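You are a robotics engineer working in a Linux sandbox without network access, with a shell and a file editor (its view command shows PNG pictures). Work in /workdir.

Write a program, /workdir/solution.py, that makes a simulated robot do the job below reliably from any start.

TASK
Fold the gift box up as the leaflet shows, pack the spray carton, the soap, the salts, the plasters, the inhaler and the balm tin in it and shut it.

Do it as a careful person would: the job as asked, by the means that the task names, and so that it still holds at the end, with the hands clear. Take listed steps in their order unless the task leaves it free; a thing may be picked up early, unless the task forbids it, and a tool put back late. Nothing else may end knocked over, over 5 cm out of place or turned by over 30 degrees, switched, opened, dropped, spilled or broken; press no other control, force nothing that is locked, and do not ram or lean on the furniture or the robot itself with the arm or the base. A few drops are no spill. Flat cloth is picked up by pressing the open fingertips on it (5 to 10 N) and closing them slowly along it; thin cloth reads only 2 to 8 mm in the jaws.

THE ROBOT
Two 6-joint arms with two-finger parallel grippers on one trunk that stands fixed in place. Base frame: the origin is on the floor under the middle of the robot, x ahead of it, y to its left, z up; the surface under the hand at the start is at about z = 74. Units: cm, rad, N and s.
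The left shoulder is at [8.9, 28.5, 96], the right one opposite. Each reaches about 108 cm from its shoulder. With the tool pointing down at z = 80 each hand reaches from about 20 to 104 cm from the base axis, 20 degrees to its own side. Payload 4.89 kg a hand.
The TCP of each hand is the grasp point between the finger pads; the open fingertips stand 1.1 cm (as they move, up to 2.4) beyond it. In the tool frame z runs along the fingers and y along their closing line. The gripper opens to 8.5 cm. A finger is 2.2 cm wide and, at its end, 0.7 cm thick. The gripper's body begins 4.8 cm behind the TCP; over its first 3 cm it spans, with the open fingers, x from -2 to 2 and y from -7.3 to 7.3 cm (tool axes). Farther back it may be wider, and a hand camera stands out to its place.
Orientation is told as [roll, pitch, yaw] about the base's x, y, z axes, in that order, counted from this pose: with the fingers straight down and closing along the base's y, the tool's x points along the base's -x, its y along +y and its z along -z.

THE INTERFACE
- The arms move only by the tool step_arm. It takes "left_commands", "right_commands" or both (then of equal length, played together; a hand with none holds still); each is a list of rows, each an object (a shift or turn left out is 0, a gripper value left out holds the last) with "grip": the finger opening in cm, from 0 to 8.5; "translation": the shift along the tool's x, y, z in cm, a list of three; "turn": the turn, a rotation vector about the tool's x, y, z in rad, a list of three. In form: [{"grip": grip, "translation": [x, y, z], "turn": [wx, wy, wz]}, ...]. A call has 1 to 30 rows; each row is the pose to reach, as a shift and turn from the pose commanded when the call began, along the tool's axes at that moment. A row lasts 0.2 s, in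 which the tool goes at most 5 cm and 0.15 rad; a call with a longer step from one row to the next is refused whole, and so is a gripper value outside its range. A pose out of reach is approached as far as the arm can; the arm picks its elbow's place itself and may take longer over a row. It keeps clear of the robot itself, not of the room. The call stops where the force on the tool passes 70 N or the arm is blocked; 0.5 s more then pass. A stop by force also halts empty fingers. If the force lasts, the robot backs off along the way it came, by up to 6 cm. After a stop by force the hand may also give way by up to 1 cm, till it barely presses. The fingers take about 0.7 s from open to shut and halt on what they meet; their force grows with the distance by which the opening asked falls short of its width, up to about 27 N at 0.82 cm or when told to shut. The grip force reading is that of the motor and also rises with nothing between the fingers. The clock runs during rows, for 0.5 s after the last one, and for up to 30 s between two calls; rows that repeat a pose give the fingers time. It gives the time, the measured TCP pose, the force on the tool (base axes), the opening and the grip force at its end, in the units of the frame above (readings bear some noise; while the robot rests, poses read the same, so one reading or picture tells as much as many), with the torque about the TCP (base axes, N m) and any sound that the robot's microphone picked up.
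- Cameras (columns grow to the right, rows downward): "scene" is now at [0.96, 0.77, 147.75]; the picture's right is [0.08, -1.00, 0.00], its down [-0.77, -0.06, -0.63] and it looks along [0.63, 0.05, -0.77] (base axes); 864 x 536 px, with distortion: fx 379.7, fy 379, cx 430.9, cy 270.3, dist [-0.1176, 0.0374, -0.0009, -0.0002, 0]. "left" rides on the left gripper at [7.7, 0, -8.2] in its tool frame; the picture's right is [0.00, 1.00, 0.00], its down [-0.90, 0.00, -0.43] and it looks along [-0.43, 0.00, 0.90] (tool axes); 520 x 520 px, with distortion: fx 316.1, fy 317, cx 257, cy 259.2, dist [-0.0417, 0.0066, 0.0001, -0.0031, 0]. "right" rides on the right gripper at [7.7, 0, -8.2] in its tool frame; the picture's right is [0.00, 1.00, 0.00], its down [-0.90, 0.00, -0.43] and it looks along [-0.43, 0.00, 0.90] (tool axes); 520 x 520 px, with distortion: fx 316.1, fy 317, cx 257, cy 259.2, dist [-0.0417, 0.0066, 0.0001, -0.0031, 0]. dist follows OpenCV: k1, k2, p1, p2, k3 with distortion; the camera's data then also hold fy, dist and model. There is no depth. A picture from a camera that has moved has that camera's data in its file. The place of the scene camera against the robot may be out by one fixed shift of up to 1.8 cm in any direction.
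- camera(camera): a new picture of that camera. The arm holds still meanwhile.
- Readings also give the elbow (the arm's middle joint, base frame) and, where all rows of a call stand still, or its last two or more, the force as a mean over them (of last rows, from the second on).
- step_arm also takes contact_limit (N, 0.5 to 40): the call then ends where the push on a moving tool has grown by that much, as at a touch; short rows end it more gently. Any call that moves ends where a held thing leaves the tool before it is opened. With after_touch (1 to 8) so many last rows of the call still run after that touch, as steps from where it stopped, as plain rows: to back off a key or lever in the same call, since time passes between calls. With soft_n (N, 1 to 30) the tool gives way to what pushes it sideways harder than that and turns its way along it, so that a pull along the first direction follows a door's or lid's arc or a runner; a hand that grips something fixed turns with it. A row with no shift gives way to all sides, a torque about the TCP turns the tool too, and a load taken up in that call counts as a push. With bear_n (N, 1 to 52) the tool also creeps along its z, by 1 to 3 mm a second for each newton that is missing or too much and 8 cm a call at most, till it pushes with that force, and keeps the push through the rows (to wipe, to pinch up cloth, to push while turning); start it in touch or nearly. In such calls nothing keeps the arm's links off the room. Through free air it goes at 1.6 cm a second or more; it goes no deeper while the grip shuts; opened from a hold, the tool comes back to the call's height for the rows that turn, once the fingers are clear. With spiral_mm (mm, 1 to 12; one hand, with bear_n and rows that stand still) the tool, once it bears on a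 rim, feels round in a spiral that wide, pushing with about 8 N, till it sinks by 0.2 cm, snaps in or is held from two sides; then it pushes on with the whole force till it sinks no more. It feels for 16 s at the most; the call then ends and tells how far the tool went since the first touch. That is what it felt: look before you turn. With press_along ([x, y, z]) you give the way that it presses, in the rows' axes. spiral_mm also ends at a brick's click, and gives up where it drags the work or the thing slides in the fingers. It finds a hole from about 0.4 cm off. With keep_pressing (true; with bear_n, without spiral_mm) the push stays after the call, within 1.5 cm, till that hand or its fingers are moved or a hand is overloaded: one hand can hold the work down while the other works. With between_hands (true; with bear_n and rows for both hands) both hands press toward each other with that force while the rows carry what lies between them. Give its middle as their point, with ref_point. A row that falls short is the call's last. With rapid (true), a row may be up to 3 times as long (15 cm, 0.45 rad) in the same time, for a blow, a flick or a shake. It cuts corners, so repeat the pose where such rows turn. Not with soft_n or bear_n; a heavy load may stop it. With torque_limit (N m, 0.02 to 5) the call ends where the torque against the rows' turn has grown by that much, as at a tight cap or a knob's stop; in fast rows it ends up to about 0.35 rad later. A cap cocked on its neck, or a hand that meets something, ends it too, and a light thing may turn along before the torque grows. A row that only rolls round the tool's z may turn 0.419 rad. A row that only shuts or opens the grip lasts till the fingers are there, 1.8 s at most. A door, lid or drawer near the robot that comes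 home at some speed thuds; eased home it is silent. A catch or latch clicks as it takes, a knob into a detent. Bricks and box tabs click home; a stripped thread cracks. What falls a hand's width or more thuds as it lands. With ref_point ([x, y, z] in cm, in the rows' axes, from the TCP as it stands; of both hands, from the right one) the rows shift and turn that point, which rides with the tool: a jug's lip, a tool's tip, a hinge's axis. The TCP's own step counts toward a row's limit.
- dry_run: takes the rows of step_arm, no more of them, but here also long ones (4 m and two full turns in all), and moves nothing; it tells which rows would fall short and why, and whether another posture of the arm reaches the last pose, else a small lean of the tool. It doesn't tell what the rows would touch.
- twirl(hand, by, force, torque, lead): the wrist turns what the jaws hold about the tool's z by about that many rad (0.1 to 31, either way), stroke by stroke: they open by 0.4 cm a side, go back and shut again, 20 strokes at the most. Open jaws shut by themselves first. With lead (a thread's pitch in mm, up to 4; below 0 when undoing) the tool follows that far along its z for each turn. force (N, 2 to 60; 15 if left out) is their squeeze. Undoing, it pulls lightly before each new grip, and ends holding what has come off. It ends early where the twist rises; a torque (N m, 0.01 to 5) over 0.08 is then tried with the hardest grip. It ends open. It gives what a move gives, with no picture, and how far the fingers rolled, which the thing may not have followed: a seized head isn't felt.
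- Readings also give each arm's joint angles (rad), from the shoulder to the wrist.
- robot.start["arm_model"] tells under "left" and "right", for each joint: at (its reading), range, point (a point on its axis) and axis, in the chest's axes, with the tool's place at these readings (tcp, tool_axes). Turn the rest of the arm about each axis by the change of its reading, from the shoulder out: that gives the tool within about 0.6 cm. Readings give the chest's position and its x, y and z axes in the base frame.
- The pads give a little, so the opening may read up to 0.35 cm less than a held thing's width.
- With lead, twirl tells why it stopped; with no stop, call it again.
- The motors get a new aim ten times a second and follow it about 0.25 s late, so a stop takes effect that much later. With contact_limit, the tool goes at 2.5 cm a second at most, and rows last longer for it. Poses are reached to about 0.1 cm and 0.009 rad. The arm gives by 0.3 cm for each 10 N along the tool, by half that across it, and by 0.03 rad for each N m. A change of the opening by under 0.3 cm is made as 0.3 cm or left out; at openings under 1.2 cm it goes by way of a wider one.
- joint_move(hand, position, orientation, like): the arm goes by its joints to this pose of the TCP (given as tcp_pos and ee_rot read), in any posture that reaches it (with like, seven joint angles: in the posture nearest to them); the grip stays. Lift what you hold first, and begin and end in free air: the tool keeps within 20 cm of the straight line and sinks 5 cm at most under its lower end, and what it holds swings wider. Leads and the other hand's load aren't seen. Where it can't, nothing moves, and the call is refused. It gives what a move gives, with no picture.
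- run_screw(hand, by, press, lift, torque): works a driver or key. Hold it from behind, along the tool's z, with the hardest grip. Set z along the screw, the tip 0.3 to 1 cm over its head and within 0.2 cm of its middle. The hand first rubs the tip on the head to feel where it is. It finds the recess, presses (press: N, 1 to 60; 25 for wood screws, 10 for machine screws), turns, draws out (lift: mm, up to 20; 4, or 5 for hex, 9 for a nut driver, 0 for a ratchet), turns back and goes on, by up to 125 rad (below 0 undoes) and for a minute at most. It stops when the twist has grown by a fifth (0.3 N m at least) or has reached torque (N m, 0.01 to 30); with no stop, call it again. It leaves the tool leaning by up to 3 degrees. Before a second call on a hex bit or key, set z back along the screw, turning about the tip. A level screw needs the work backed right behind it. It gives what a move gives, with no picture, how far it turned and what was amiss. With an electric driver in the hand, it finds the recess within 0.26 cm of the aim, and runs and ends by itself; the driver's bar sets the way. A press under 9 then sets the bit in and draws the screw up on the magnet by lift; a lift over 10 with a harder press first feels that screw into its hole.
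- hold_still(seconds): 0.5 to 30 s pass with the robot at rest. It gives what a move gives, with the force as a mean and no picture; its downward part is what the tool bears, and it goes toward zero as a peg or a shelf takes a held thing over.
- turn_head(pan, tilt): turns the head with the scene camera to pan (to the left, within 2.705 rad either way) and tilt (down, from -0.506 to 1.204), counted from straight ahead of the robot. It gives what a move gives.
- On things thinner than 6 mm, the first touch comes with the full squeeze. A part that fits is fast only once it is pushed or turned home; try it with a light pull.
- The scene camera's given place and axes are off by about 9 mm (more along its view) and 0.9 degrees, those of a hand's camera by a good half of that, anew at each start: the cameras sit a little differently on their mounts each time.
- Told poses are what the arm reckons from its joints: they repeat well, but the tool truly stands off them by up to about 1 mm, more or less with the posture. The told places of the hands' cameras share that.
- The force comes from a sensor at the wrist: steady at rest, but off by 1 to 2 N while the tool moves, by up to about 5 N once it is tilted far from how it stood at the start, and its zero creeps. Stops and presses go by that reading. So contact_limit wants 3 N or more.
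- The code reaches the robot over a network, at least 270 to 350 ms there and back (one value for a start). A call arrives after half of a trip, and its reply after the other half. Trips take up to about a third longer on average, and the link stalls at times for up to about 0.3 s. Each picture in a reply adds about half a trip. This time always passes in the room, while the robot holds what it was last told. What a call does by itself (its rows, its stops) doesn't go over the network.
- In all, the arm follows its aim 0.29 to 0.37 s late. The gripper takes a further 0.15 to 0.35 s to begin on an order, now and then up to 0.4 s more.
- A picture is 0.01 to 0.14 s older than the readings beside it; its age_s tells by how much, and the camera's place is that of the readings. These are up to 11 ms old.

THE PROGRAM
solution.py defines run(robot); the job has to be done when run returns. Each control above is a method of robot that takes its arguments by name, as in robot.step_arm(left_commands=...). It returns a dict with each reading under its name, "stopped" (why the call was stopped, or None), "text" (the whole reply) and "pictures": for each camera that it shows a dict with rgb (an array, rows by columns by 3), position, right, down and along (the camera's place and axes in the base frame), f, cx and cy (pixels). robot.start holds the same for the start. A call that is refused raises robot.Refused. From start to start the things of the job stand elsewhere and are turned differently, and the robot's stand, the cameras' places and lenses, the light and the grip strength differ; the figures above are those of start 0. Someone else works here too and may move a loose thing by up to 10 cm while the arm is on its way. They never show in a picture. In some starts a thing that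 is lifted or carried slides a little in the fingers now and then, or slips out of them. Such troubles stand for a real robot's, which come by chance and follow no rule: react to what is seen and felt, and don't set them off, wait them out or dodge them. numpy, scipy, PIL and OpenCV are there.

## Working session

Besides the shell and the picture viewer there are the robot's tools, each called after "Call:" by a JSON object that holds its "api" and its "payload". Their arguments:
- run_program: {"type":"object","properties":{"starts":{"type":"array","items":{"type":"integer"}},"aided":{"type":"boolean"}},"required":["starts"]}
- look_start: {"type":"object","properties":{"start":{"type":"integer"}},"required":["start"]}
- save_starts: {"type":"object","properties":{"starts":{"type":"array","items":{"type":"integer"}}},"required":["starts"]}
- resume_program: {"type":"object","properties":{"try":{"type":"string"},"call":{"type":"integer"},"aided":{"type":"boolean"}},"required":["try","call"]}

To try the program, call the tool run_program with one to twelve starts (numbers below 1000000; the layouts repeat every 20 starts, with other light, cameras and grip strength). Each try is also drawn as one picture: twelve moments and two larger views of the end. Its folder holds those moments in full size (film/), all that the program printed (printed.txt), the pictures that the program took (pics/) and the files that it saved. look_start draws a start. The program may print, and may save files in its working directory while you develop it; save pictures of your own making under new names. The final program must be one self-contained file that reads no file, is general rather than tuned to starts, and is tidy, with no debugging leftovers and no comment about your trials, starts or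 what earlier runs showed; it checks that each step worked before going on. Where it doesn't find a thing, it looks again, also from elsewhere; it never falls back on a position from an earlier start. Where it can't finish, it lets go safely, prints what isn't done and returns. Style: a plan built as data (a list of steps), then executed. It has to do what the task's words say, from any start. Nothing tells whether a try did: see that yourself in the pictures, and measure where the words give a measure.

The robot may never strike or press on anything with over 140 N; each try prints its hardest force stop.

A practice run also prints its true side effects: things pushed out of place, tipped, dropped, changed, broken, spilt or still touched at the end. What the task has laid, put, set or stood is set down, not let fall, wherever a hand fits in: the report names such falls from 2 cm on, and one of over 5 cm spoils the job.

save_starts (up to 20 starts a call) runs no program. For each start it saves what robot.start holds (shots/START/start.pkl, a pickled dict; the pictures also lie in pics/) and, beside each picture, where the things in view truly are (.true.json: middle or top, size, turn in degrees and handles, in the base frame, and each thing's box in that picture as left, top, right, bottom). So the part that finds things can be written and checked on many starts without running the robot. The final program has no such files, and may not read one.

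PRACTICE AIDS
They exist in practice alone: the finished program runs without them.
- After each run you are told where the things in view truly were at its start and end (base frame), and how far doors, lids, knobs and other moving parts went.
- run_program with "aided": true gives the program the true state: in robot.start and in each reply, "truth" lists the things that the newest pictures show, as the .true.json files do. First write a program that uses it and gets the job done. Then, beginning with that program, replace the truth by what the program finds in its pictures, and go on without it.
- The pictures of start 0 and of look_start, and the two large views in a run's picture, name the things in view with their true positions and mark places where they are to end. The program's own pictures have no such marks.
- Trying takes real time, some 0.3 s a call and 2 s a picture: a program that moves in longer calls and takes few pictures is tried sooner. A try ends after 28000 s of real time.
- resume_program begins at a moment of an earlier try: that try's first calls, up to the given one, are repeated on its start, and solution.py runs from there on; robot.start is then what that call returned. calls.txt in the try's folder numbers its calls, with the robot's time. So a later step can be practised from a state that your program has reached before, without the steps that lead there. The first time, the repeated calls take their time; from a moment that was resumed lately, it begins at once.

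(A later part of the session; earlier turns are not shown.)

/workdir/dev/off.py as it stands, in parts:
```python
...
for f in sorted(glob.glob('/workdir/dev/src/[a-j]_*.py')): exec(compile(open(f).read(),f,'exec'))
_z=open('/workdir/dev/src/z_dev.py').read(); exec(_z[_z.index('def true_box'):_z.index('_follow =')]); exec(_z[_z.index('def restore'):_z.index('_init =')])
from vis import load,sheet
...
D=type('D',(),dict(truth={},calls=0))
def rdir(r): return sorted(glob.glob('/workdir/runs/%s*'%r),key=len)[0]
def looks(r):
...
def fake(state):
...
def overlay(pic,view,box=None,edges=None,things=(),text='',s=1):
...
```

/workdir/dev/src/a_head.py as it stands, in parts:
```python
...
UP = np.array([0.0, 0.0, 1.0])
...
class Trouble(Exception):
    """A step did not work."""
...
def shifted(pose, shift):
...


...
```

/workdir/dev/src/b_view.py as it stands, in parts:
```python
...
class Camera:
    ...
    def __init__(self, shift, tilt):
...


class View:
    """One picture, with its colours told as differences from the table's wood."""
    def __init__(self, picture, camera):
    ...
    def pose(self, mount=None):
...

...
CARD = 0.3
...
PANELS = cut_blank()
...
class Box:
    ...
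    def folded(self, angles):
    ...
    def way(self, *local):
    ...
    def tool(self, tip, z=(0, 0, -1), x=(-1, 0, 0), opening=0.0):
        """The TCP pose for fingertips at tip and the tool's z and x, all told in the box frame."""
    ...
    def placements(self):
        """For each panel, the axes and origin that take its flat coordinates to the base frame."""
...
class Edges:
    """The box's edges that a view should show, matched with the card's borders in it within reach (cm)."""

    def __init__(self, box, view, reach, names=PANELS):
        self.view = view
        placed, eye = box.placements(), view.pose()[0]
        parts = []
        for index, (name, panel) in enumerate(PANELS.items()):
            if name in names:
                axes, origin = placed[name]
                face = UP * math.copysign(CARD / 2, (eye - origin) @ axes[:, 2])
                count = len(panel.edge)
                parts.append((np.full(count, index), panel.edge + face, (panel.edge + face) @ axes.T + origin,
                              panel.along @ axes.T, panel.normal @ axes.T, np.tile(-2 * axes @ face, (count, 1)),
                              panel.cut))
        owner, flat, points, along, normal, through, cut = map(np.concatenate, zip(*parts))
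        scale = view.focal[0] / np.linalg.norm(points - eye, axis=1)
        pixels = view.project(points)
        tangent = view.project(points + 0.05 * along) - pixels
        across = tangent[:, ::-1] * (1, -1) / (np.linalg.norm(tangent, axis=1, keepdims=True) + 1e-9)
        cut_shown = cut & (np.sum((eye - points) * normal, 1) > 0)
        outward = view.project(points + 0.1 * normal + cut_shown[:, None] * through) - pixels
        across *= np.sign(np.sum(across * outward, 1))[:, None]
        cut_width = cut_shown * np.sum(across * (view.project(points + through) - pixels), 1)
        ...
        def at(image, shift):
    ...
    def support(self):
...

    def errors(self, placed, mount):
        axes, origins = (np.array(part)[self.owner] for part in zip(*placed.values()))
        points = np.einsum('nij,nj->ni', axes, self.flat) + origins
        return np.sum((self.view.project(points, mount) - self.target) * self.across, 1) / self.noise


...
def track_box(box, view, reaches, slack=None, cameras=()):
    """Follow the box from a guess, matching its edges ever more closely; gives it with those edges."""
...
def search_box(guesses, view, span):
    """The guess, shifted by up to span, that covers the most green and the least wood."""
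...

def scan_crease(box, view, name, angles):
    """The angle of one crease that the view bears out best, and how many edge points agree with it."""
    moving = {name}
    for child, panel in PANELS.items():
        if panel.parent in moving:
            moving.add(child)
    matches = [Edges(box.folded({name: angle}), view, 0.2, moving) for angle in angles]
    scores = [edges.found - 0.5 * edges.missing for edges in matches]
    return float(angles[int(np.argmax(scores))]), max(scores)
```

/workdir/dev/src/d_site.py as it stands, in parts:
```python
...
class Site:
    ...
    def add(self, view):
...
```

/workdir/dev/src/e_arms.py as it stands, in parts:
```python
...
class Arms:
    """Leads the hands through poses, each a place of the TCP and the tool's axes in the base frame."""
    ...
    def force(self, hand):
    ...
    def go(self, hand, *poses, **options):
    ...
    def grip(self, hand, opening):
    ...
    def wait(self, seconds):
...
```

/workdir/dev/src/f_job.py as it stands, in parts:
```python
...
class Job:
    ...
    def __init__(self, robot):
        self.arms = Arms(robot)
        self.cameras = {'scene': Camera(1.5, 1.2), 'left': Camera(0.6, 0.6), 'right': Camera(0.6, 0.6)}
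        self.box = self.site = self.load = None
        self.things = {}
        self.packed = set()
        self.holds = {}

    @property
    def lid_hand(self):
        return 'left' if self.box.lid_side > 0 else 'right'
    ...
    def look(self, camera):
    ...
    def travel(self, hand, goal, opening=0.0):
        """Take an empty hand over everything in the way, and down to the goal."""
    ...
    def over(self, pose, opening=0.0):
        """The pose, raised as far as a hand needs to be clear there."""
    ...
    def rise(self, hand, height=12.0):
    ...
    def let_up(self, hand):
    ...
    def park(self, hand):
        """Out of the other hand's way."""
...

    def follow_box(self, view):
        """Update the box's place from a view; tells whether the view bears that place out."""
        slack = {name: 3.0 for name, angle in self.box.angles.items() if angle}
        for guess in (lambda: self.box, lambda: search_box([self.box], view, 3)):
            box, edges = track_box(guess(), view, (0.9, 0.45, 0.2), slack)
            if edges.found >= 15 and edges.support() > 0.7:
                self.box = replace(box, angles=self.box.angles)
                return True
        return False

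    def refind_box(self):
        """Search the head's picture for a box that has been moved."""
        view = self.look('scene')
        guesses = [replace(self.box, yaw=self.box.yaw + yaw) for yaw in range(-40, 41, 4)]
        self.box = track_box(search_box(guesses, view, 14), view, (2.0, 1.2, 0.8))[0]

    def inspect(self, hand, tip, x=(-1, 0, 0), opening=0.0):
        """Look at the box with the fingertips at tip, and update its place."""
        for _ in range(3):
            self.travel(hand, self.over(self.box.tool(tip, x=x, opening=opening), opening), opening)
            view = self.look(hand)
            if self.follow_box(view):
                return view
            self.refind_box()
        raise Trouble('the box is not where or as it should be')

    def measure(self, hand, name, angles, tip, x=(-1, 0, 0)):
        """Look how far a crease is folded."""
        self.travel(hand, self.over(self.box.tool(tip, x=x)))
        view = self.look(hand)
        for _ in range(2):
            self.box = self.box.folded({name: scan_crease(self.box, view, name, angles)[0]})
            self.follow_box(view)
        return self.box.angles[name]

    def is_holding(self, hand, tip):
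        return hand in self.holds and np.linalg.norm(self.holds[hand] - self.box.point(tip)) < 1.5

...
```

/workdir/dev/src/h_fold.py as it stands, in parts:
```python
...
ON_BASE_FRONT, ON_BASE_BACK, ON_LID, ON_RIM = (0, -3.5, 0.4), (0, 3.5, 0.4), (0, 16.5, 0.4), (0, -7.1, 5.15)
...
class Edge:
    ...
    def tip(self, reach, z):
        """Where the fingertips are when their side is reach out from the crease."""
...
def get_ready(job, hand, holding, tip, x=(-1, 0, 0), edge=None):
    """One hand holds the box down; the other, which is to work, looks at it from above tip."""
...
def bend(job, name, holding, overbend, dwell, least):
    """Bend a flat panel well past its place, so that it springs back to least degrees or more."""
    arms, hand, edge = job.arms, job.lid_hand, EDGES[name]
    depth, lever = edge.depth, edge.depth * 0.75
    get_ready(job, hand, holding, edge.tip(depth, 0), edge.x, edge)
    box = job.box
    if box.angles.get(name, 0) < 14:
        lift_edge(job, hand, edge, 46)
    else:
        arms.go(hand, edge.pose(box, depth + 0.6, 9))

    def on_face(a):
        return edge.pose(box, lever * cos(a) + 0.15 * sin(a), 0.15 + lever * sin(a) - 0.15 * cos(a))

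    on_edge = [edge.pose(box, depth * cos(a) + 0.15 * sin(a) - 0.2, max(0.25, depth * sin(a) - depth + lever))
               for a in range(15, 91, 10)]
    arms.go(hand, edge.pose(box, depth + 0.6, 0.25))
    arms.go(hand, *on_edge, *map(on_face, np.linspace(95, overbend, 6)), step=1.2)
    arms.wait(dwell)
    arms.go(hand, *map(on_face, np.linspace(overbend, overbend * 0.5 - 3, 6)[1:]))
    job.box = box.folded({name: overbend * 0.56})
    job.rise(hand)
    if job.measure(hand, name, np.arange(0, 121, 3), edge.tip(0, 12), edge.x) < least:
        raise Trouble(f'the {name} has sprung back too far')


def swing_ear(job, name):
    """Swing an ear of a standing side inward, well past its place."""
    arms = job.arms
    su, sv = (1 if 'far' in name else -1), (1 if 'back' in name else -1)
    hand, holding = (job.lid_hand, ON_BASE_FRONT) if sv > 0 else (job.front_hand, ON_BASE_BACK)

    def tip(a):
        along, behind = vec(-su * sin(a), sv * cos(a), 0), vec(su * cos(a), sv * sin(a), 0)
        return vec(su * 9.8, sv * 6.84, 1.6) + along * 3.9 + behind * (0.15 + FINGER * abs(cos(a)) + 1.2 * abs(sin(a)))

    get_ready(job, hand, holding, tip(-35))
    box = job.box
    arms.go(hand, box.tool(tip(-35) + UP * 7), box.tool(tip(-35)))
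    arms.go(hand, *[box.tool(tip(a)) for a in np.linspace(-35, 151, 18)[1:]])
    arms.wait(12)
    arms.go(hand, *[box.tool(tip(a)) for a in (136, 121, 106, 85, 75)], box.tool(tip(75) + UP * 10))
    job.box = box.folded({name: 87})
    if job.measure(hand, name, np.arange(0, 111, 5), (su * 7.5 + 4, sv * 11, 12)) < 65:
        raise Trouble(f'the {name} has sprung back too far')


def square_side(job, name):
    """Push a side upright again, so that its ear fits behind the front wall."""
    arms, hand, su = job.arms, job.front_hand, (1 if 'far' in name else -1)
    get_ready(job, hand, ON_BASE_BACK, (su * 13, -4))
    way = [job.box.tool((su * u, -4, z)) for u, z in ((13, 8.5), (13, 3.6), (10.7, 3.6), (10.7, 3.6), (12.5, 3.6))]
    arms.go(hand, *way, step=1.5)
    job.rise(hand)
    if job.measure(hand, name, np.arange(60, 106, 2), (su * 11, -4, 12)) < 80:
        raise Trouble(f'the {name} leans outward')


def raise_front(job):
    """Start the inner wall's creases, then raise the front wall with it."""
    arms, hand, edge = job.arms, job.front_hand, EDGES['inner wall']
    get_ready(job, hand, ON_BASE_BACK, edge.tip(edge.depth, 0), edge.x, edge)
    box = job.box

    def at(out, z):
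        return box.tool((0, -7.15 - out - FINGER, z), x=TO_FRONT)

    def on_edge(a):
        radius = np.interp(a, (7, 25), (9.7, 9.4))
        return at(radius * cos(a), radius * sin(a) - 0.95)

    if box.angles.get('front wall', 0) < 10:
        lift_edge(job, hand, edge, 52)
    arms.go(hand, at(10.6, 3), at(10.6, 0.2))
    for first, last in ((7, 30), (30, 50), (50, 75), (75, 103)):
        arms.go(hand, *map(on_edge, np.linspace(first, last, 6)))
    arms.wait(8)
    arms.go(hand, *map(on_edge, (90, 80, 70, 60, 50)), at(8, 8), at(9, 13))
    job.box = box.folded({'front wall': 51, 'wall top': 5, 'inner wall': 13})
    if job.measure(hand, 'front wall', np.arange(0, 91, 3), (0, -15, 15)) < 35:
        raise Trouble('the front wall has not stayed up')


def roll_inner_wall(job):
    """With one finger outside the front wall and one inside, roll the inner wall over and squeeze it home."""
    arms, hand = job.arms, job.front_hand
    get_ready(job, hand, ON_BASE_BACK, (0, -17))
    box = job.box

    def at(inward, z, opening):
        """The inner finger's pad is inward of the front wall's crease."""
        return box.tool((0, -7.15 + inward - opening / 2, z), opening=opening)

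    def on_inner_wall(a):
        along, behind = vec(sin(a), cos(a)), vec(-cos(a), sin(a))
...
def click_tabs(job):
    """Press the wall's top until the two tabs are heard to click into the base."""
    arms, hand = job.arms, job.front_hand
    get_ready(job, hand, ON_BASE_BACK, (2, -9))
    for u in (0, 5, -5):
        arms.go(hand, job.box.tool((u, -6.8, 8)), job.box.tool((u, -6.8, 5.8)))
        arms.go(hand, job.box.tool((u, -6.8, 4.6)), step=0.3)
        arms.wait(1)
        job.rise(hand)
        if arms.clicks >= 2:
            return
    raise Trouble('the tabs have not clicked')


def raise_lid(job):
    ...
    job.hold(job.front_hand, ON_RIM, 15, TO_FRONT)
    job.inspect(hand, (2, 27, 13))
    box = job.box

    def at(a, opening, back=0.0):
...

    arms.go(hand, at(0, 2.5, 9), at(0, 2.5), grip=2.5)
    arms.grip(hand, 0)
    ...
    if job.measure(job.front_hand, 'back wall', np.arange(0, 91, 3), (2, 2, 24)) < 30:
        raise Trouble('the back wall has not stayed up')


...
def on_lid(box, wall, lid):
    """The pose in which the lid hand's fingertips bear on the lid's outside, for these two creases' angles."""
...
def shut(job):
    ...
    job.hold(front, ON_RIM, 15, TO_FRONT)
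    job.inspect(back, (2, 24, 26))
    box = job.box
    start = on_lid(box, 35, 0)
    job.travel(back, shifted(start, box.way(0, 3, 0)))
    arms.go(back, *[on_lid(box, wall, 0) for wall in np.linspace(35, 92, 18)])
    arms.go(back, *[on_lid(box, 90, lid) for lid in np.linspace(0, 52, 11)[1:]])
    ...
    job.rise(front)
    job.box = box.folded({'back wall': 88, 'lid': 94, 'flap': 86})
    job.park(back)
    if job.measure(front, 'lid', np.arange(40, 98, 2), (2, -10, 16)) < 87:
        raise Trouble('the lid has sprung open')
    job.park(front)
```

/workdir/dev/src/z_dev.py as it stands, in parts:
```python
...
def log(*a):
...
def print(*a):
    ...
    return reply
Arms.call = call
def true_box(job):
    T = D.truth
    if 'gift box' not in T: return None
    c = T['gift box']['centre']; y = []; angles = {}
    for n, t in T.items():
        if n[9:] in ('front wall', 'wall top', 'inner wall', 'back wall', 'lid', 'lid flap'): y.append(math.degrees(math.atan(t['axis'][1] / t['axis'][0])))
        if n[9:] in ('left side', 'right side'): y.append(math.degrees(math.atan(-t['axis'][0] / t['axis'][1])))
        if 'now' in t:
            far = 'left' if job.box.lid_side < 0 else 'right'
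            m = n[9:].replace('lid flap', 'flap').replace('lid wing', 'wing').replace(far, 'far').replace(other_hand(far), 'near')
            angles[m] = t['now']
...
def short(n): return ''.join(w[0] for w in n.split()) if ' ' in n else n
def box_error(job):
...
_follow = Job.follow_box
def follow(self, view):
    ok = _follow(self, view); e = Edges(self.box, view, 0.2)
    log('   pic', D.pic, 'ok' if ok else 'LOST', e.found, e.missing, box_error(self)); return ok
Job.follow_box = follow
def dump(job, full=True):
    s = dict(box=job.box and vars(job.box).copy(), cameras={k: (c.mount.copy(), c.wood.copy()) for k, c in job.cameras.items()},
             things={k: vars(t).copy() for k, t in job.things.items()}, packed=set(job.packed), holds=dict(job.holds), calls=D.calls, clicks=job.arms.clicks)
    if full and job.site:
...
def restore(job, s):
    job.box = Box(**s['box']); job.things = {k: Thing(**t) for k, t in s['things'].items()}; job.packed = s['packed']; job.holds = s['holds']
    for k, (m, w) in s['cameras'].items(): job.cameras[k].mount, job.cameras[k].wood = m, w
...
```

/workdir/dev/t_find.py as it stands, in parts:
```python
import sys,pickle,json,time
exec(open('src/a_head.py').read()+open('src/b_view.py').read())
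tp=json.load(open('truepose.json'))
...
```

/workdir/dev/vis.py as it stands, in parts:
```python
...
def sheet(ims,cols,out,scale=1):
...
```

View /tmp/a.png

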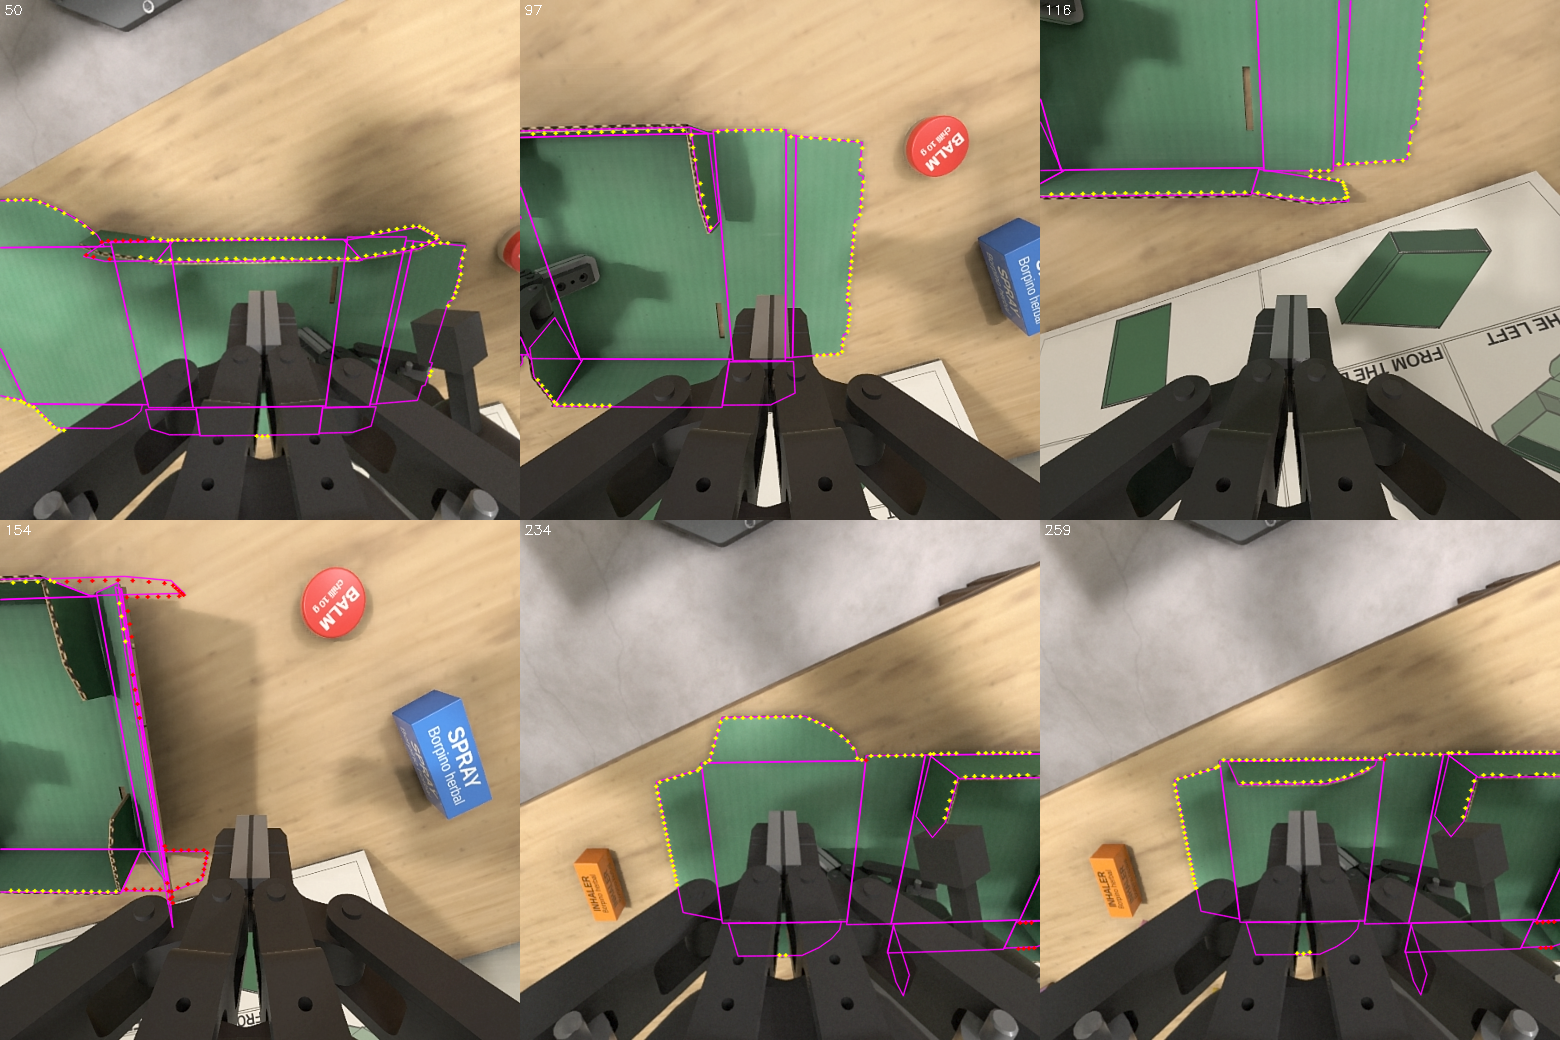

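```bash
cd /workdir/dev; python3 - <<'E'
import re
p='src/b_view.py'; s=open(p).read()
s=s.replace('''    def __init__(self, box, view, reach, names=PANELS):
        self.view = view
        placed, eye = box.placements(), view.pose()[0]
        parts = []
        for index, (name, panel) in enumerate(PANELS.items()):
            if name in names:
                axes, origin = placed[name]
                face = UP * math.copysign(CARD / 2, (eye - origin) @ axes[:, 2])
                count = len(panel.edge)
                parts.append((np.full(count, index), panel.edge + face, (panel.edge + face) @ axes.T + origin,
                              panel.along @ axes.T, panel.normal @ axes.T, np.tile(-2 * axes @ face, (count, 1)),
                              panel.cut))
''','''    def __init__(self, box, view, reach):
        self.view = view
        placed, eye = box.placements(), view.pose()[0]
        parts = []
        for index, (panel, (axes, origin)) in enumerate(zip(PANELS.values(), placed.values())):
            face = UP * math.copysign(CARD / 2, (eye - origin) @ axes[:, 2])
            count = len(panel.edge)
            parts.append((np.full(count, index), panel.edge + face, (panel.edge + face) @ axes.T + origin,
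                          panel.along @ axes.T, panel.normal @ axes.T, np.tile(-2 * axes @ face, (count, 1)), panel.cut))
''')
s=s.replace('''    def errors(self, placed, mount):''','''    def score(self):
        return self.found - self.missing

    def agrees(self):
        return self.found >= 15 and self.support() > 0.7

    def errors(self, placed, mount):''')
i=s.index('def scan_crease')
s=s[:i]+'''def refine_box(guess, view):
    """The best of the fits that start from a guess, some trusting it more and some less."""
    slack = dict.fromkeys(guess.angles, 3.0)
    tracks = [track_box(guess, view, reaches, slack) for reaches in ((0.25, 0.2), (0.5, 0.3, 0.2), (0.9, 0.45, 0.2))]
    return max(tracks, key=lambda track: track[1].score())


def scan_crease(box, view, name):
    """The box with one crease at the angle that the view bears out best; in doubt, near the one expected."""
    expected = box.angles.get(name, 0)
    return max((box.folded({name: float(angle)}) for angle in range(-12, 112, 3)),
               key=lambda guess: Edges(guess, view, 0.3).score() - 0.04 * abs(guess.angles[name] - expected))


def locate_box(box, view, crease):
    """Fit a box that may have crept a little, and one of whose creases may stand anyhow; None if nothing fits."""
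    for search in (False, True):
        guess = search_box([box], view, 3) if search else box
        best, edges = refine_box(guess, view)
        if crease:
            scans = [refine_box(scan_crease(start, view, crease), view)
                     for start in (guess, replace(best, angles=box.angles))]
            best, edges = max([(best, edges)] + scans, key=lambda track: track[1].score())
        if edges.agrees():
            return replace(best, angles=box.angles).folded({crease: best.angles.get(crease, 0)} if crease else {})
    return None

'''
open(p,'w').write(s)
E
cat > t_track.py <<'E'
from off import *
L=looks(sys.argv[1]); log=open(rdir(sys.argv[1])+'/log.txt').read()
M={50:'near side',66:'far side',74:'far back ear',82:'near back ear',97:'near front ear',114:'near front ear',122:'far front ear',128:'far side',134:'near side',152:'front wall',218:'far wing',234:'near wing',259:'near wing',275:'flap'}
for l in L:
    if ' pic %d '%l['call'] not in log or l['call']>301: continue
    j=fake(l['state']); D.truth=l['truth']; v=View(l['pic'],j.cameras[l['camera']]); t0=time.time()
    if l['call']>=50: j.box=j.box.folded({n:-9 for n in PANELS if 'ear' in n[-3:] and not j.box.angles.get(n) and j.box.angles.get(PANELS[n].parent)})
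    if 104<=l['call']<=108: j.box=j.box.folded({'near front ear':85})
    b=locate_box(j.box,v,M.get(l['call']))
    if b: j.box=b
    e=Edges(j.box,v,0.2); n=M.get(l['call'])
    print(l['call'],'ok' if b else 'LOST',e.found,e.missing,box_error(j),'| %s %.1f/%.0f'%(n,j.box.angles[n],true_box(j).angles[n]) if n else '','%.1fs'%(time.time()-t0))
E
python3 t_track.py 037
```

```text
20 ok 105 0 err -0.00 -0.23 0.3   0.2s
22 ok 119 2 err -0.04 -0.11 0.4   0.1s
27 ok 105 1 err 0.01 -0.24 0.1   0.1s
29 ok 116 2 err -0.03 -0.16 0.3   0.1s
32 ok 126 5 err -0.00 -0.21 0.2   0.1s
36 ok 99 1 err -0.07 -0.25 0.1   0.1s
50 ok 121 0 err 0.16 -0.23 -0.2  | near side 84.6/86 1.1s
52 ok 90 0 err 0.03 -0.10 0.1   0.2s
66 ok 83 1 err 0.01 -0.16 0.4  | far side 85.8/85 1.3s
68 ok 67 4 err 0.05 -0.17 0.3   0.2s
74 ok 56 20 err -0.03 -0.17 0.4  | far back ear 88.0/88 1.3s
76 ok 141 0 err 0.13 -0.20 -0.1   0.2s
82 ok 148 3 err -0.04 -0.14 0.1  | near back ear 87.2/87 1.4s
87 ok 164 17 err 0.06 -0.33 0.3   0.2s
91 ok 79 8 err 0.18 -0.18 0.5   0.2s
97 ok 80 13 err 0.05 -0.14 0.5  | near front ear 86.8/85 1.2s
104 ok 180 9 err 0.06 -0.29 0.3   0.2s
108 ok 85 2 err 0.13 -0.20 0.6   0.2s
114 ok 68 25 err 0.14 -0.22 0.0  | near front ear 86.8/85 1.3s
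116 ok 37 25 err 0.02 -0.20 -0.1   0.2s
122 ok 46 17 err -0.12 -0.19 -0.4  | far front ear 87.5/85 1.3s
124 ok 48 26 err -0.04 -0.21 0.0   0.2s
128 ok 66 13 err -0.04 -0.19 0.0  | far side 85.3/86 1.3s
130 ok 94 9 err 0.14 -0.25 0.0   0.2s
134 ok 104 4 err 0.15 -0.25 -0.1  | near side 85.4/86 1.3s
136 ok 76 2 err 0.05 -0.21 -0.1   0.2s
152 ok 69 24 err 0.02 -0.07 -0.2  | front wall 49.4/51 1.4s
154 LOST 106 9 err 0.02 -0.06 -0.2   0.5s
157 LOST 87 24 err -0.01 -0.19 -0.4   0.5s
160 LOST 69 37 err 0.03 -0.09 -0.4   0.5s
168 ok 158 8 err 0.01 -0.18 -0.1   0.3s
172 ok 82 14 err 0.12 -0.08 -0.2   0.3s
191 ok 76 18 err 0.10 -0.04 -0.1 wt 82/76 iw 97/103  0.3s
200 ok 138 3 err -0.06 -0.04 -0.1   0.3s
204 ok 71 1 err 0.00 -0.09 -0.0   0.3s
218 ok 74 1 err -0.09 -0.05 0.1  | far wing 92.5/92 1.4s
220 ok 92 2 err 0.08 -0.07 -0.4   0.3s
234 ok 88 1 err 0.11 -0.06 -0.6  | near wing 11.9/11 1.4s
241 ok 142 4 err -0.04 -0.05 -0.2 nw 6/11  0.3s
245 ok 91 2 err 0.16 -0.12 -0.0 nw 6/11  0.3s
259 ok 100 1 err 0.14 -0.09 -0.1  | near wing 92.6/93 1.5s
261 ok 60 2 err -0.02 0.02 0.1   0.3s
275 ok 70 8 err -0.03 -0.07 0.0  | flap 53.0/53 1.5s
280 ok 170 4 err 0.00 -0.11 0.1 ffe 85/90 nfe 85/90  0.3s
284 ok 111 1 err -0.00 -0.14 -0.0 nfe 85/90 ffe 85/90  0.3s
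301 ok 87 26 err -0.01 0.00 0.0 ffe 85/90 nfe 85/90  0.3s
```

```bash
cd /workdir/dev; python3 - <<'E'
from off import *
L={l['call']:l for l in looks('037')}
ims=[]
for c in (74,114,124,154,160,191):
    l=L[c]; j=fake(l['state']); D.truth=l['truth']; t=true_box(j); v=View(l['pic'],j.cameras[l['camera']])
    b,e=refine_box(j.box,v)
    print(c,e.found,e.missing,{short(k):(round(a,1),round(j.box.angles.get(k,0)),round(t.angles.get(k,-99))) for k,a in b.angles.items()})
    ims.append(overlay(l['pic'],v,None,e,text=str(c)))
sheet(ims,3,'/tmp/a.png',1)
E
```

```text
74 78 1 {'ns': (np.float64(84.0), 84, 86), 'fs': (np.float64(81.0), 84, 81), 'fbe': (np.float64(87.9), 87, 88)}
114 86 0 {'ns': (np.float64(81.9), 84, 82), 'fs': (np.float64(83.0), 84, 81), 'fbe': (np.float64(85.0), 90, 88), 'nbe': (np.float64(85.0), 85, 87), 'nfe': (np.float64(86.8), 87, 85)}
124 75 2 {'ns': (np.float64(84.0), 84, 82), 'fs': (np.float64(81.7), 84, 82), 'fbe': (np.float64(85.6), 90, 88), 'nbe': (np.float64(85.0), 85, 87), 'nfe': (np.float64(85.0), 85, 85), 'ffe': (np.float64(88.1), 85, 85)}
154 60 28 {'ns': (np.float64(84.8), 86, 85), 'fs': (np.float64(86.3), 84, 85), 'fbe': (np.float64(90.0), 90, 88), 'nbe': (np.float64(85.0), 85, 87), 'nfe': (np.float64(84.8), 85, -99), 'ffe': (np.float64(85.8), 85, -99), 'fw': (np.float64(49.5), 51, 51), 'wt': (np.float64(9.7), 5, 6), 'iw': (np.float64(17.1), 13, 12)}
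160 59 28 {'ns': (np.float64(84.8), 86, 85), 'fs': (np.float64(86.4), 84, 85), 'fbe': (np.float64(90.0), 90, 88), 'nbe': (np.float64(85.0), 85, 87), 'nfe': (np.float64(84.8), 85, -99), 'ffe': (np.float64(85.9), 85, -99), 'fw': (np.float64(49.6), 51, 51), 'wt': (np.float64(9.7), 5, 6), 'iw': (np.float64(17.1), 13, 12)}
191 76 9 {'ns': (np.float64(88.0), 89, 88), 'fs': (np.float64(89.6), 89, 88), 'fbe': (np.float64(89.0), 90, 88), 'nbe': (np.float64(85.0), 85, 87), 'nfe': (np.float64(85.9), 85, -99), 'ffe': (np.float64(85.0), 85, -99), 'fw': (np.float64(89.1), 90, 90), 'wt': (np.float64(82.1), 82, 76), 'iw': (np.float64(97.0), 97, 103)}
```

View /tmp/a.png

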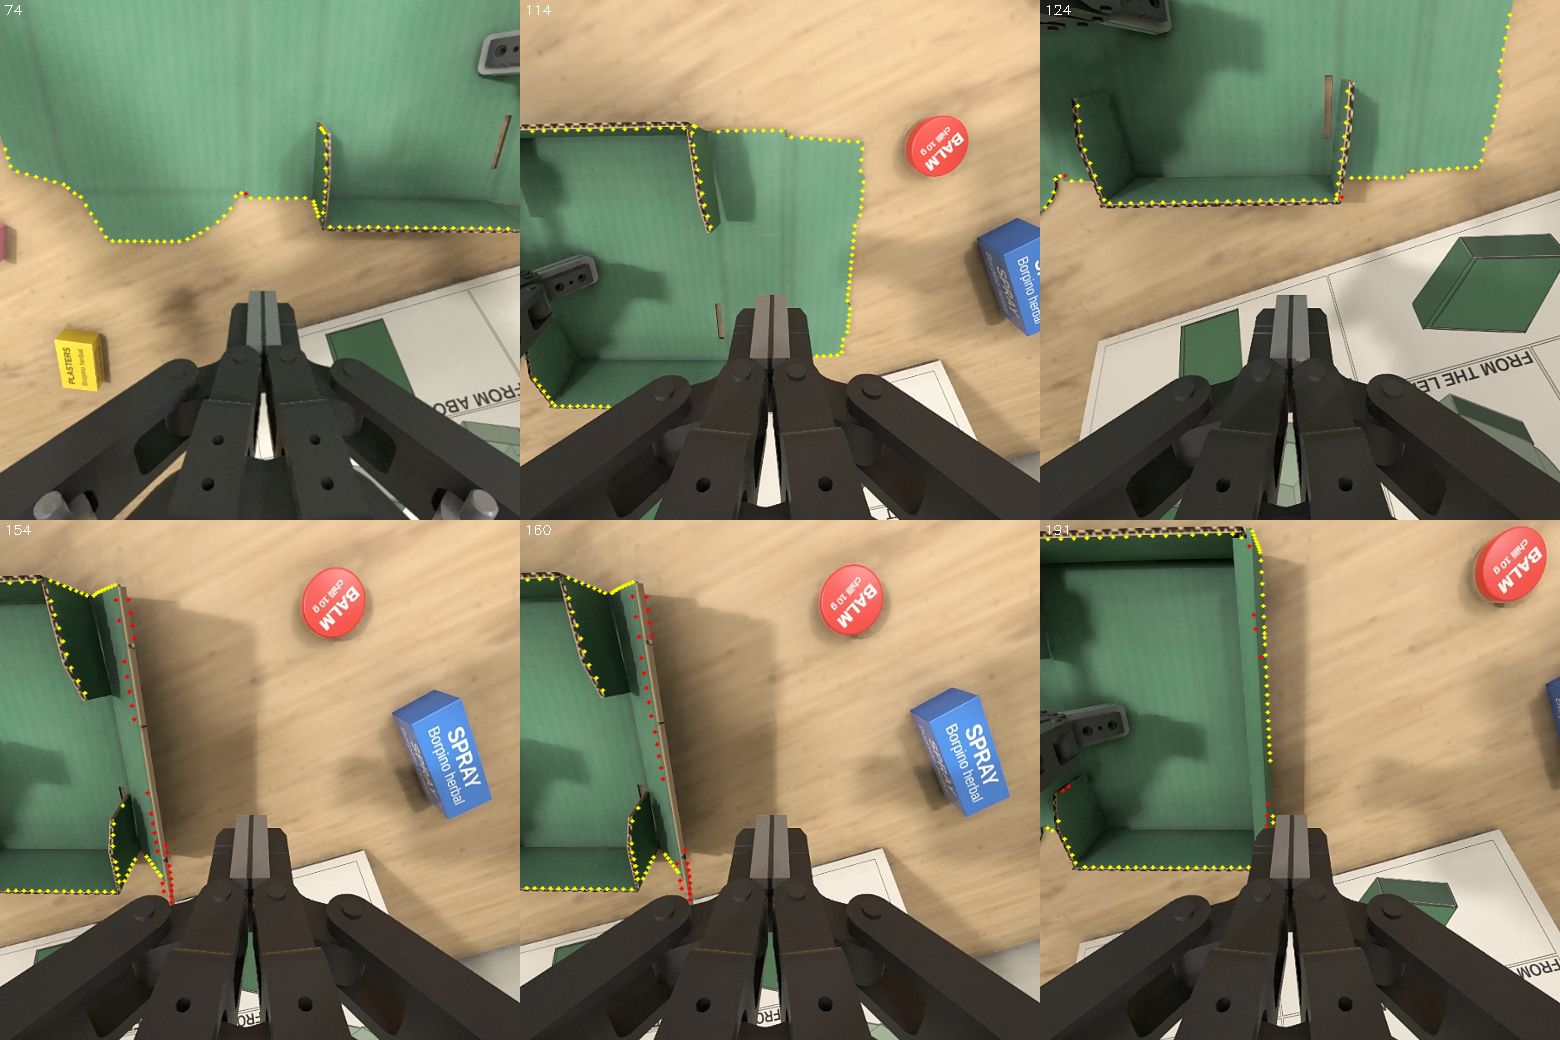

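```bash
cd /workdir/dev; python3 - <<'E'
p='src/b_view.py'; s=open(p).read()
s=s.replace('''            face = UP * math.copysign(CARD / 2, (eye - origin) @ axes[:, 2])
            count = len(panel.edge)
            parts.append((np.full(count, index), panel.edge + face, (panel.edge + face) @ axes.T + origin,
                          panel.along @ axes.T, panel.normal @ axes.T, np.tile(-2 * axes @ face, (count, 1)), panel.cut))
''','''            eye_height, count = (eye - origin) @ axes[:, 2], len(panel.edge)
            face = UP * math.copysign(CARD / 2, eye_height)
            if abs(eye_height) > 1.2:
                parts.append((np.full(count, index), panel.edge + face, (panel.edge + face) @ axes.T + origin,
                              panel.along @ axes.T, panel.normal @ axes.T, np.tile(-2 * axes @ face, (count, 1)),
                              panel.cut))
''')
s=s.replace('''            scans = [refine_box(scan_crease(start, view, crease), view)
                     for start in (guess, replace(best, angles=box.angles))]
''','''            scans = [refine_box(scan_crease(start, view, crease), view)
                     for start in (guess, replace(best, angles=box.angles))]
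''')
s=s.replace('''            return replace(best, angles=box.angles).folded({crease: best.angles.get(crease, 0)} if crease else {})
''','''            return best
''')
open(p,'w').write(s)
E
python3 t_track.py 037 | awk '{ if ($2!="ok" || $4>6 || NF>10) print }'
```

```text
50 ok 123 0 err 0.16 -0.23 -0.2  | near side 84.6/86 0.9s
66 ok 83 0 err 0.01 -0.16 0.4  | far side 85.8/85 1.0s
74 ok 78 0 err -0.03 -0.17 0.4  | far back ear 88.0/88 0.9s
82 ok 135 1 err -0.10 -0.14 0.3  | near back ear 87.5/87 1.1s
97 ok 69 0 err 0.05 -0.14 0.5  | near front ear 86.9/85 1.1s
114 ok 86 0 err 0.14 -0.22 0.0  | near front ear 86.8/85 1.3s
122 ok 64 1 err -0.12 -0.19 -0.4  | far front ear 87.5/85 1.2s
128 ok 81 4 err -0.04 -0.19 0.0  | far side 85.3/86 1.3s
134 ok 112 3 err 0.15 -0.25 -0.1 nbe 83/87 | near side 85.5/86 1.3s
152 ok 108 3 err 0.02 -0.07 -0.2  | front wall 49.4/51 1.4s
160 ok 74 14 err 0.07 0.05 -0.3   0.3s
172 ok 59 17 err 0.12 -0.06 -0.2   0.3s
191 ok 76 6 err 0.10 -0.04 -0.1 wt 82/76 iw 97/103  0.3s
218 ok 74 1 err -0.09 -0.05 0.1  | far wing 92.5/92 1.4s
234 ok 88 1 err 0.11 -0.06 -0.6  | near wing 11.9/11 1.1s
259 ok 102 1 err 0.14 -0.09 -0.1  | near wing 92.6/93 1.1s
275 ok 80 0 err -0.03 -0.07 0.0  | flap 53.0/53 1.1s
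280 ok 96 0 err 0.03 -0.08 -0.0 ffe 85/90 nfe 85/90  0.2s
284 ok 107 2 err -0.00 -0.14 -0.0 nfe 85/90 ffe 85/90  0.2s
301 ok 87 16 err 0.01 0.00 0.0 ffe 85/90 nfe 86/90  0.2s
```

```bash
cd /workdir/dev; python3 - <<'E'
p='src/b_view.py'; s=open(p).read()
i=s.index('def locate_box')
s=s[:i]+'''def locate_box(box, view, creases):
    """Fit a box that may have crept a little, and whose named creases may stand anyhow; None if nothing fits."""
    for search in (False, True):
        guess = search_box([box], view, 3) if search else box
        tracks = [refine_box(guess, view)]
        for start in (guess, replace(tracks[0][0], angles=box.angles)) if creases else ():
            for name in creases:
                start = scan_crease(start, view, name)
            tracks.append(refine_box(start, view))
        best, edges = max(tracks, key=lambda track: track[1].score())
        if edges.agrees():
            return best
    return None

'''
open(p,'w').write(s)

p='src/f_job.py'; s=open(p).read()
s=s.replace('''        self.holds = {}

''','''        self.holds = {}
        self.unsure = ()

''',1)
a=s.index('    def follow_box'); b=s.index('    def is_holding')
s=s[:a]+'''    def follow_box(self, view):
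        """Update the box from a view; tells whether the view bears it out."""
        box = locate_box(self.box, view, self.unsure)
        self.box = box or self.box
        return box is not None

    def refind_box(self):
        """Search the head's picture for a box that has been moved."""
        view = self.look('scene')
        guesses = [replace(self.box, yaw=self.box.yaw + yaw) for yaw in range(-40, 41, 4)]
        box, edges = track_box(search_box(guesses, view, 14), view, (2.0, 1.2, 0.8, 0.5))
        if edges.agrees() and edges.score() > Edges(self.box, view, 0.5).score() + 10:
            self.box = box

    def inspect(self, hand, tip, x=(-1, 0, 0)):
        """Look at the box with the fingertips at tip, or else from close by, and update it."""
        for offset in ((0, 0, 0), (2, 2, 4), (3, -3, 8)):
            self.travel(hand, self.over(self.box.tool(np.add(tip, offset), x=x)))
            view = self.look(hand)
            if self.follow_box(view):
                return view
            self.refind_box()
        raise Trouble('the box is not where or as it should be')

    def expect(self, angles):
        """These creases are about to be folded; until they are measured, they may stand anyhow."""
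        self.box, self.unsure = self.box.folded(angles), tuple(angles)

    def measure(self, hand, tip, x=(-1, 0, 0)):
        """Look how far the creases are folded."""
        self.inspect(hand, tip, x)
        self.unsure = ()
        return self.box.angles

'''+s[b:]
open(p,'w').write(s)

p='src/h_fold.py'; s=open(p).read()
s=s.replace('''    box = job.box
    if box.angles.get(name, 0) < 14:
''','''    box = job.box
    job.expect({name: overbend * 0.56})
    if box.angles.get(name, 0) < 14:
''')
s=s.replace('''    job.box = box.folded({name: overbend * 0.56})
    job.rise(hand)
    if job.measure(hand, name, np.arange(0, 121, 3), edge.tip(0, 12), edge.x) < least:
''','''    job.rise(hand)
    job.box = job.box.folded({ear: -9 for ear, panel in PANELS.items() if panel.parent == name})
    if job.measure(hand, edge.tip(0, 12), edge.x)[name] < least:
''')
s=s.replace('''    box = job.box
    arms.go(hand, box.tool(tip(-35) + UP * 7), box.tool(tip(-35)))
''','''    box = job.box
    job.expect({name: 87})
    arms.go(hand, box.tool(tip(-35) + UP * 7), box.tool(tip(-35)))
''')
s=s.replace('''    job.box = box.folded({name: 87})
    if job.measure(hand, name, np.arange(0, 111, 5), (su * 7.5 + 4, sv * 11, 12)) < 65:
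''','''    if job.measure(hand, (su * 7.5 + 4, sv * 11, 12))[name] < 65:
''')
s=s.replace('''    arms.go(hand, *way, step=1.5)
    job.rise(hand)
    if job.measure(hand, name, np.arange(60, 106, 2), (su * 11, -4, 12)) < 80:
''','''    job.expect({name: 86})
    arms.go(hand, *way, step=1.5)
    job.rise(hand)
    if job.measure(hand, (su * 11, -4, 12))[name] < 80:
''')
s=s.replace('''    if box.angles.get('front wall', 0) < 10:
''','''    job.expect({'front wall': 51})
    if box.angles.get('front wall', 0) < 10:
''')
s=s.replace('''    job.box = box.folded({'front wall': 51, 'wall top': 5, 'inner wall': 13})
    if job.measure(hand, 'front wall', np.arange(0, 91, 3), (0, -15, 15)) < 35:
''','''    job.box = job.box.folded({'wall top': 5, 'inner wall': 13})
    if job.measure(hand, (2, -9, 15))['front wall'] < 35:
''')
s=s.replace("get_ready(job, hand, ON_BASE_BACK, (0, -17))","get_ready(job, hand, ON_BASE_BACK, (2, -9))")
a=s.index('    arms.go(hand, at(0, 2.5, 9)'); b=s.index("        raise Trouble('the back wall has not")
s=s[:a]+'''    job.expect({'back wall': 50})
    if first < 35:
        arms.go(hand, at(first, 2.5, 9), at(first, 2.5), grip=2.5)
        arms.grip(hand, 0)
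        arms.go(hand, *[at(a, 0.3) for a in np.linspace(first, 88, 19)[1:]])
        arms.wait(5)
        arms.go(hand, *[at(a, 0.3) for a in np.linspace(88, 45, 9)[1:]])
        arms.grip(hand, 3)
        arms.go(hand, at(45, 3, 7))
    job.let_up(job.front_hand)
    job.park(hand)
    if job.measure(job.front_hand, (2, 2, 24))['back wall'] < 35:
'''+s[b:]
s=s.replace('''    job.inspect(hand, (2, 27, 13))
    box = job.box
''','''    job.inspect(hand, (2, 27, 13))
    box, first = job.box, job.box.angles.get('back wall', 0)
''')
s=s.replace('''    job.inspect(back, (2, 24, 26))
    box = job.box
    start = on_lid(box, 35, 0)
    job.travel(back, shifted(start, box.way(0, 3, 0)))
''','''    box = job.box
    job.travel(back, shifted(on_lid(box, 35, 0), box.way(0, 3, 0)))
    job.expect({'back wall': 74, 'lid': 58})
''')
s=s.replace('''    job.box = box.folded({'back wall': 88, 'lid': 94, 'flap': 86})
    job.park(back)
    if job.measure(front, 'lid', np.arange(40, 98, 2), (2, -10, 16)) < 87:
''','''    job.expect({'back wall': 88, 'lid': 94, 'flap': 86})
    job.park(back)
    angles = job.measure(front, (2, -10, 16))
    if angles['back wall'] + angles['lid'] < 177:
''')
open(p,'w').write(s)

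p='src/z_dev.py'; s=open(p).read()
s=s.replace("Arms.call = call\n",'''Arms.call = call
_play = Arms.play
def play(self, ways, *a, **k):
    r = _play(self, ways, *a, **k)
    for h in ways:
        (p, A), (q, B) = self.pose(h), self.aim[h]; d = np.linalg.norm(p - q); w = np.degrees(np.linalg.norm(Rotation.from_matrix(A.T @ B).as_rotvec()))
        if (d > 1.2 or w > 4) : log('   off', D.calls, h, '%.1f cm %.1f deg' % (d, w), self.force(h), self.reading['text'][:160].replace('\\n', ' | '))
    return r
Arms.play = play
''')
s=s.replace("holds=dict(job.holds),","holds=dict(job.holds), unsure=job.unsure,").replace("job.holds = s['holds']","job.holds = s['holds']; job.unsure = s.get('unsure', ())")
s=s.replace('''    ok = _follow(self, view); e = Edges(self.box, view, 0.2)
    log('   pic', D.pic, 'ok' if ok else 'LOST', e.found, e.missing, box_error(self)); return ok''','''    ok = _follow(self, view); e = Edges(self.box, view, 0.2)
    log('   pic', D.pic, 'ok' if ok else 'LOST', e.found, e.missing, box_error(self), *['| %s=%.0f' % (short(n), self.box.angles[n]) for n in self.unsure]); return ok''')
open(p,'w').write(s)
E
./mk dev from=037:16 stop=17
```

```text
037_start7 call 275
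```

Call:
{"api": "resume_program", "payload": {"try": "037_start7", "call": 275, "aided": true}}

```text
start 7: the program ran to its end; ended at 793 s after 70 calls; force stops 0; side effects: none; picture: runs/038_start7/film.png
truly, at the start (base frame, cm): gift box middle [71.2, 5.7, 74.1], turned 156.0 degrees; spray carton middle [83.3, 33.4, 75.6], turned 7.0 degrees; gift box inside top [71.1, 5.6, 74.3], turned 156.0 degrees; soap middle [62.5, 38.1, 75.0], turned 31.0 degrees; salts middle [68.0, -30.3, 75.1], turned -134.0 degrees; plasters middle [82.1, -30.1, 74.8], turned 148.0 degrees; inhaler middle [59.3, -28.8, 75.1], turned 157.0 degrees; balm tin middle [71.1, 29.3, 74.9], turned -67.0 degrees; gift box lid flap middle [60.1, -19.2, 74.1], turned to 0.0 degrees (shut 90.0, open 0.0); gift box lid middle [63.6, -11.3, 74.1], turned to -0.0 degrees (shut 90.0, open 0.0); gift box right front ear middle [64.1, 19.5, 74.1], turned to -0.0 degrees (shut 90.0, open 0.0); gift box left lid wing middle [73.6, -16.1, 74.1], turned to 0.0 degrees (shut 90.0, open 0.0); gift box right lid wing middle [53.4, -7.1, 74.1], turned to 0.0 degrees (shut 90.0, open 0.0); gift box inner wall middle [77.3, 19.4, 74.1], turned to -0.0 degrees (shut 90.0, open 0.0); gift box wall top middle [76.2, 17.0, 74.1], turned to -0.0 degrees (shut 90.0, open 0.0); gift box front wall middle [75.1, 14.5, 74.1], turned to -0.0 degrees (shut 90.0, open 0.0)
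truly, at the end (base frame, cm): gift box middle [70.4, 4.1, 74.1], turned 157.0 degrees; spray carton middle [83.3, 33.4, 75.6], turned 7.0 degrees; gift box inside top [70.3, 4.0, 74.3], turned 157.0 degrees; soap middle [69.7, 4.8, 75.3], turned -23.0 degrees; salts middle [68.0, -30.3, 75.1], turned -134.0 degrees; plasters middle [82.1, -30.1, 74.8], turned 148.0 degrees; inhaler middle [59.3, -28.8, 75.1], turned 157.0 degrees; balm tin middle [71.1, 29.3, 74.9], turned -67.0 degrees; gift box wall top middle [73.1, 10.4, 79.0], turned to 81.3 degrees (shut 90.0, open 0.0); gift box inner wall middle [72.9, 10.1, 76.7], turned to 97.7 degrees (shut 90.0, open 0.0); gift box front wall middle [73.2, 10.7, 76.6], turned to 89.5 degrees (shut 90.0, open 0.0); gift box right front ear middle [66.8, 13.1, 76.6], turned to 89.6 degrees (shut 90.0, open 0.0); gift box right side middle [61.5, 7.9, 76.6], turned to 88.9 degrees (shut 90.0, open 0.0); gift box right back ear middle [61.3, 0.4, 76.6], turned to 87.2 degrees (shut 90.0, open 0.0); gift box left side middle [79.3, 0.3, 76.6], turned to 88.9 degrees (shut 90.0, open 0.0); gift box back wall middle [66.9, -4.3, 75.6], turned to 35.8 degrees (shut 90.0, open 0.0)
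truly, parts that move: gift box lid flap turns from 90 (shut) to 0 (open) degrees: 0 at the start, 0 to 99.2 on the way, 52.9 at the end; gift box lid turns from 90 (shut) to 0 (open) degrees: -0 at the start, -1.1 to 11.4 on the way, 0.1 at the end; gift box right front ear turns from 90 (shut) to 0 (open) degrees: -0 at the start, -22.5 to 143 on the way, 89.6 at the end; gift box left lid wing turns from 90 (shut) to 0 (open) degrees: 0 at the start, 0 to 169.5 on the way, 92.4 at the end; gift box right lid wing turns from 90 (shut) to 0 (open) degrees: 0 at the start, 0 to 169.9 on the way, 92.7 at the end; gift box inner wall turns from 90 (shut) to 0 (open) degrees: -0 at the start, -0 to 110.1 on the way, 97.7 at the end; gift box wall top turns from 90 (shut) to 0 (open) degrees: -0 at the start, -0 to 98.1 on the way, 81.3 at the end; gift box front wall turns from 90 (shut) to 0 (open) degrees: -0 at the start, -0.1 to 90.8 on the way, 89.5 at the end
raise the back wall and the lid: the right hand does not reach its goal
raise the back wall and the lid: the right hand does not reach its goal
```

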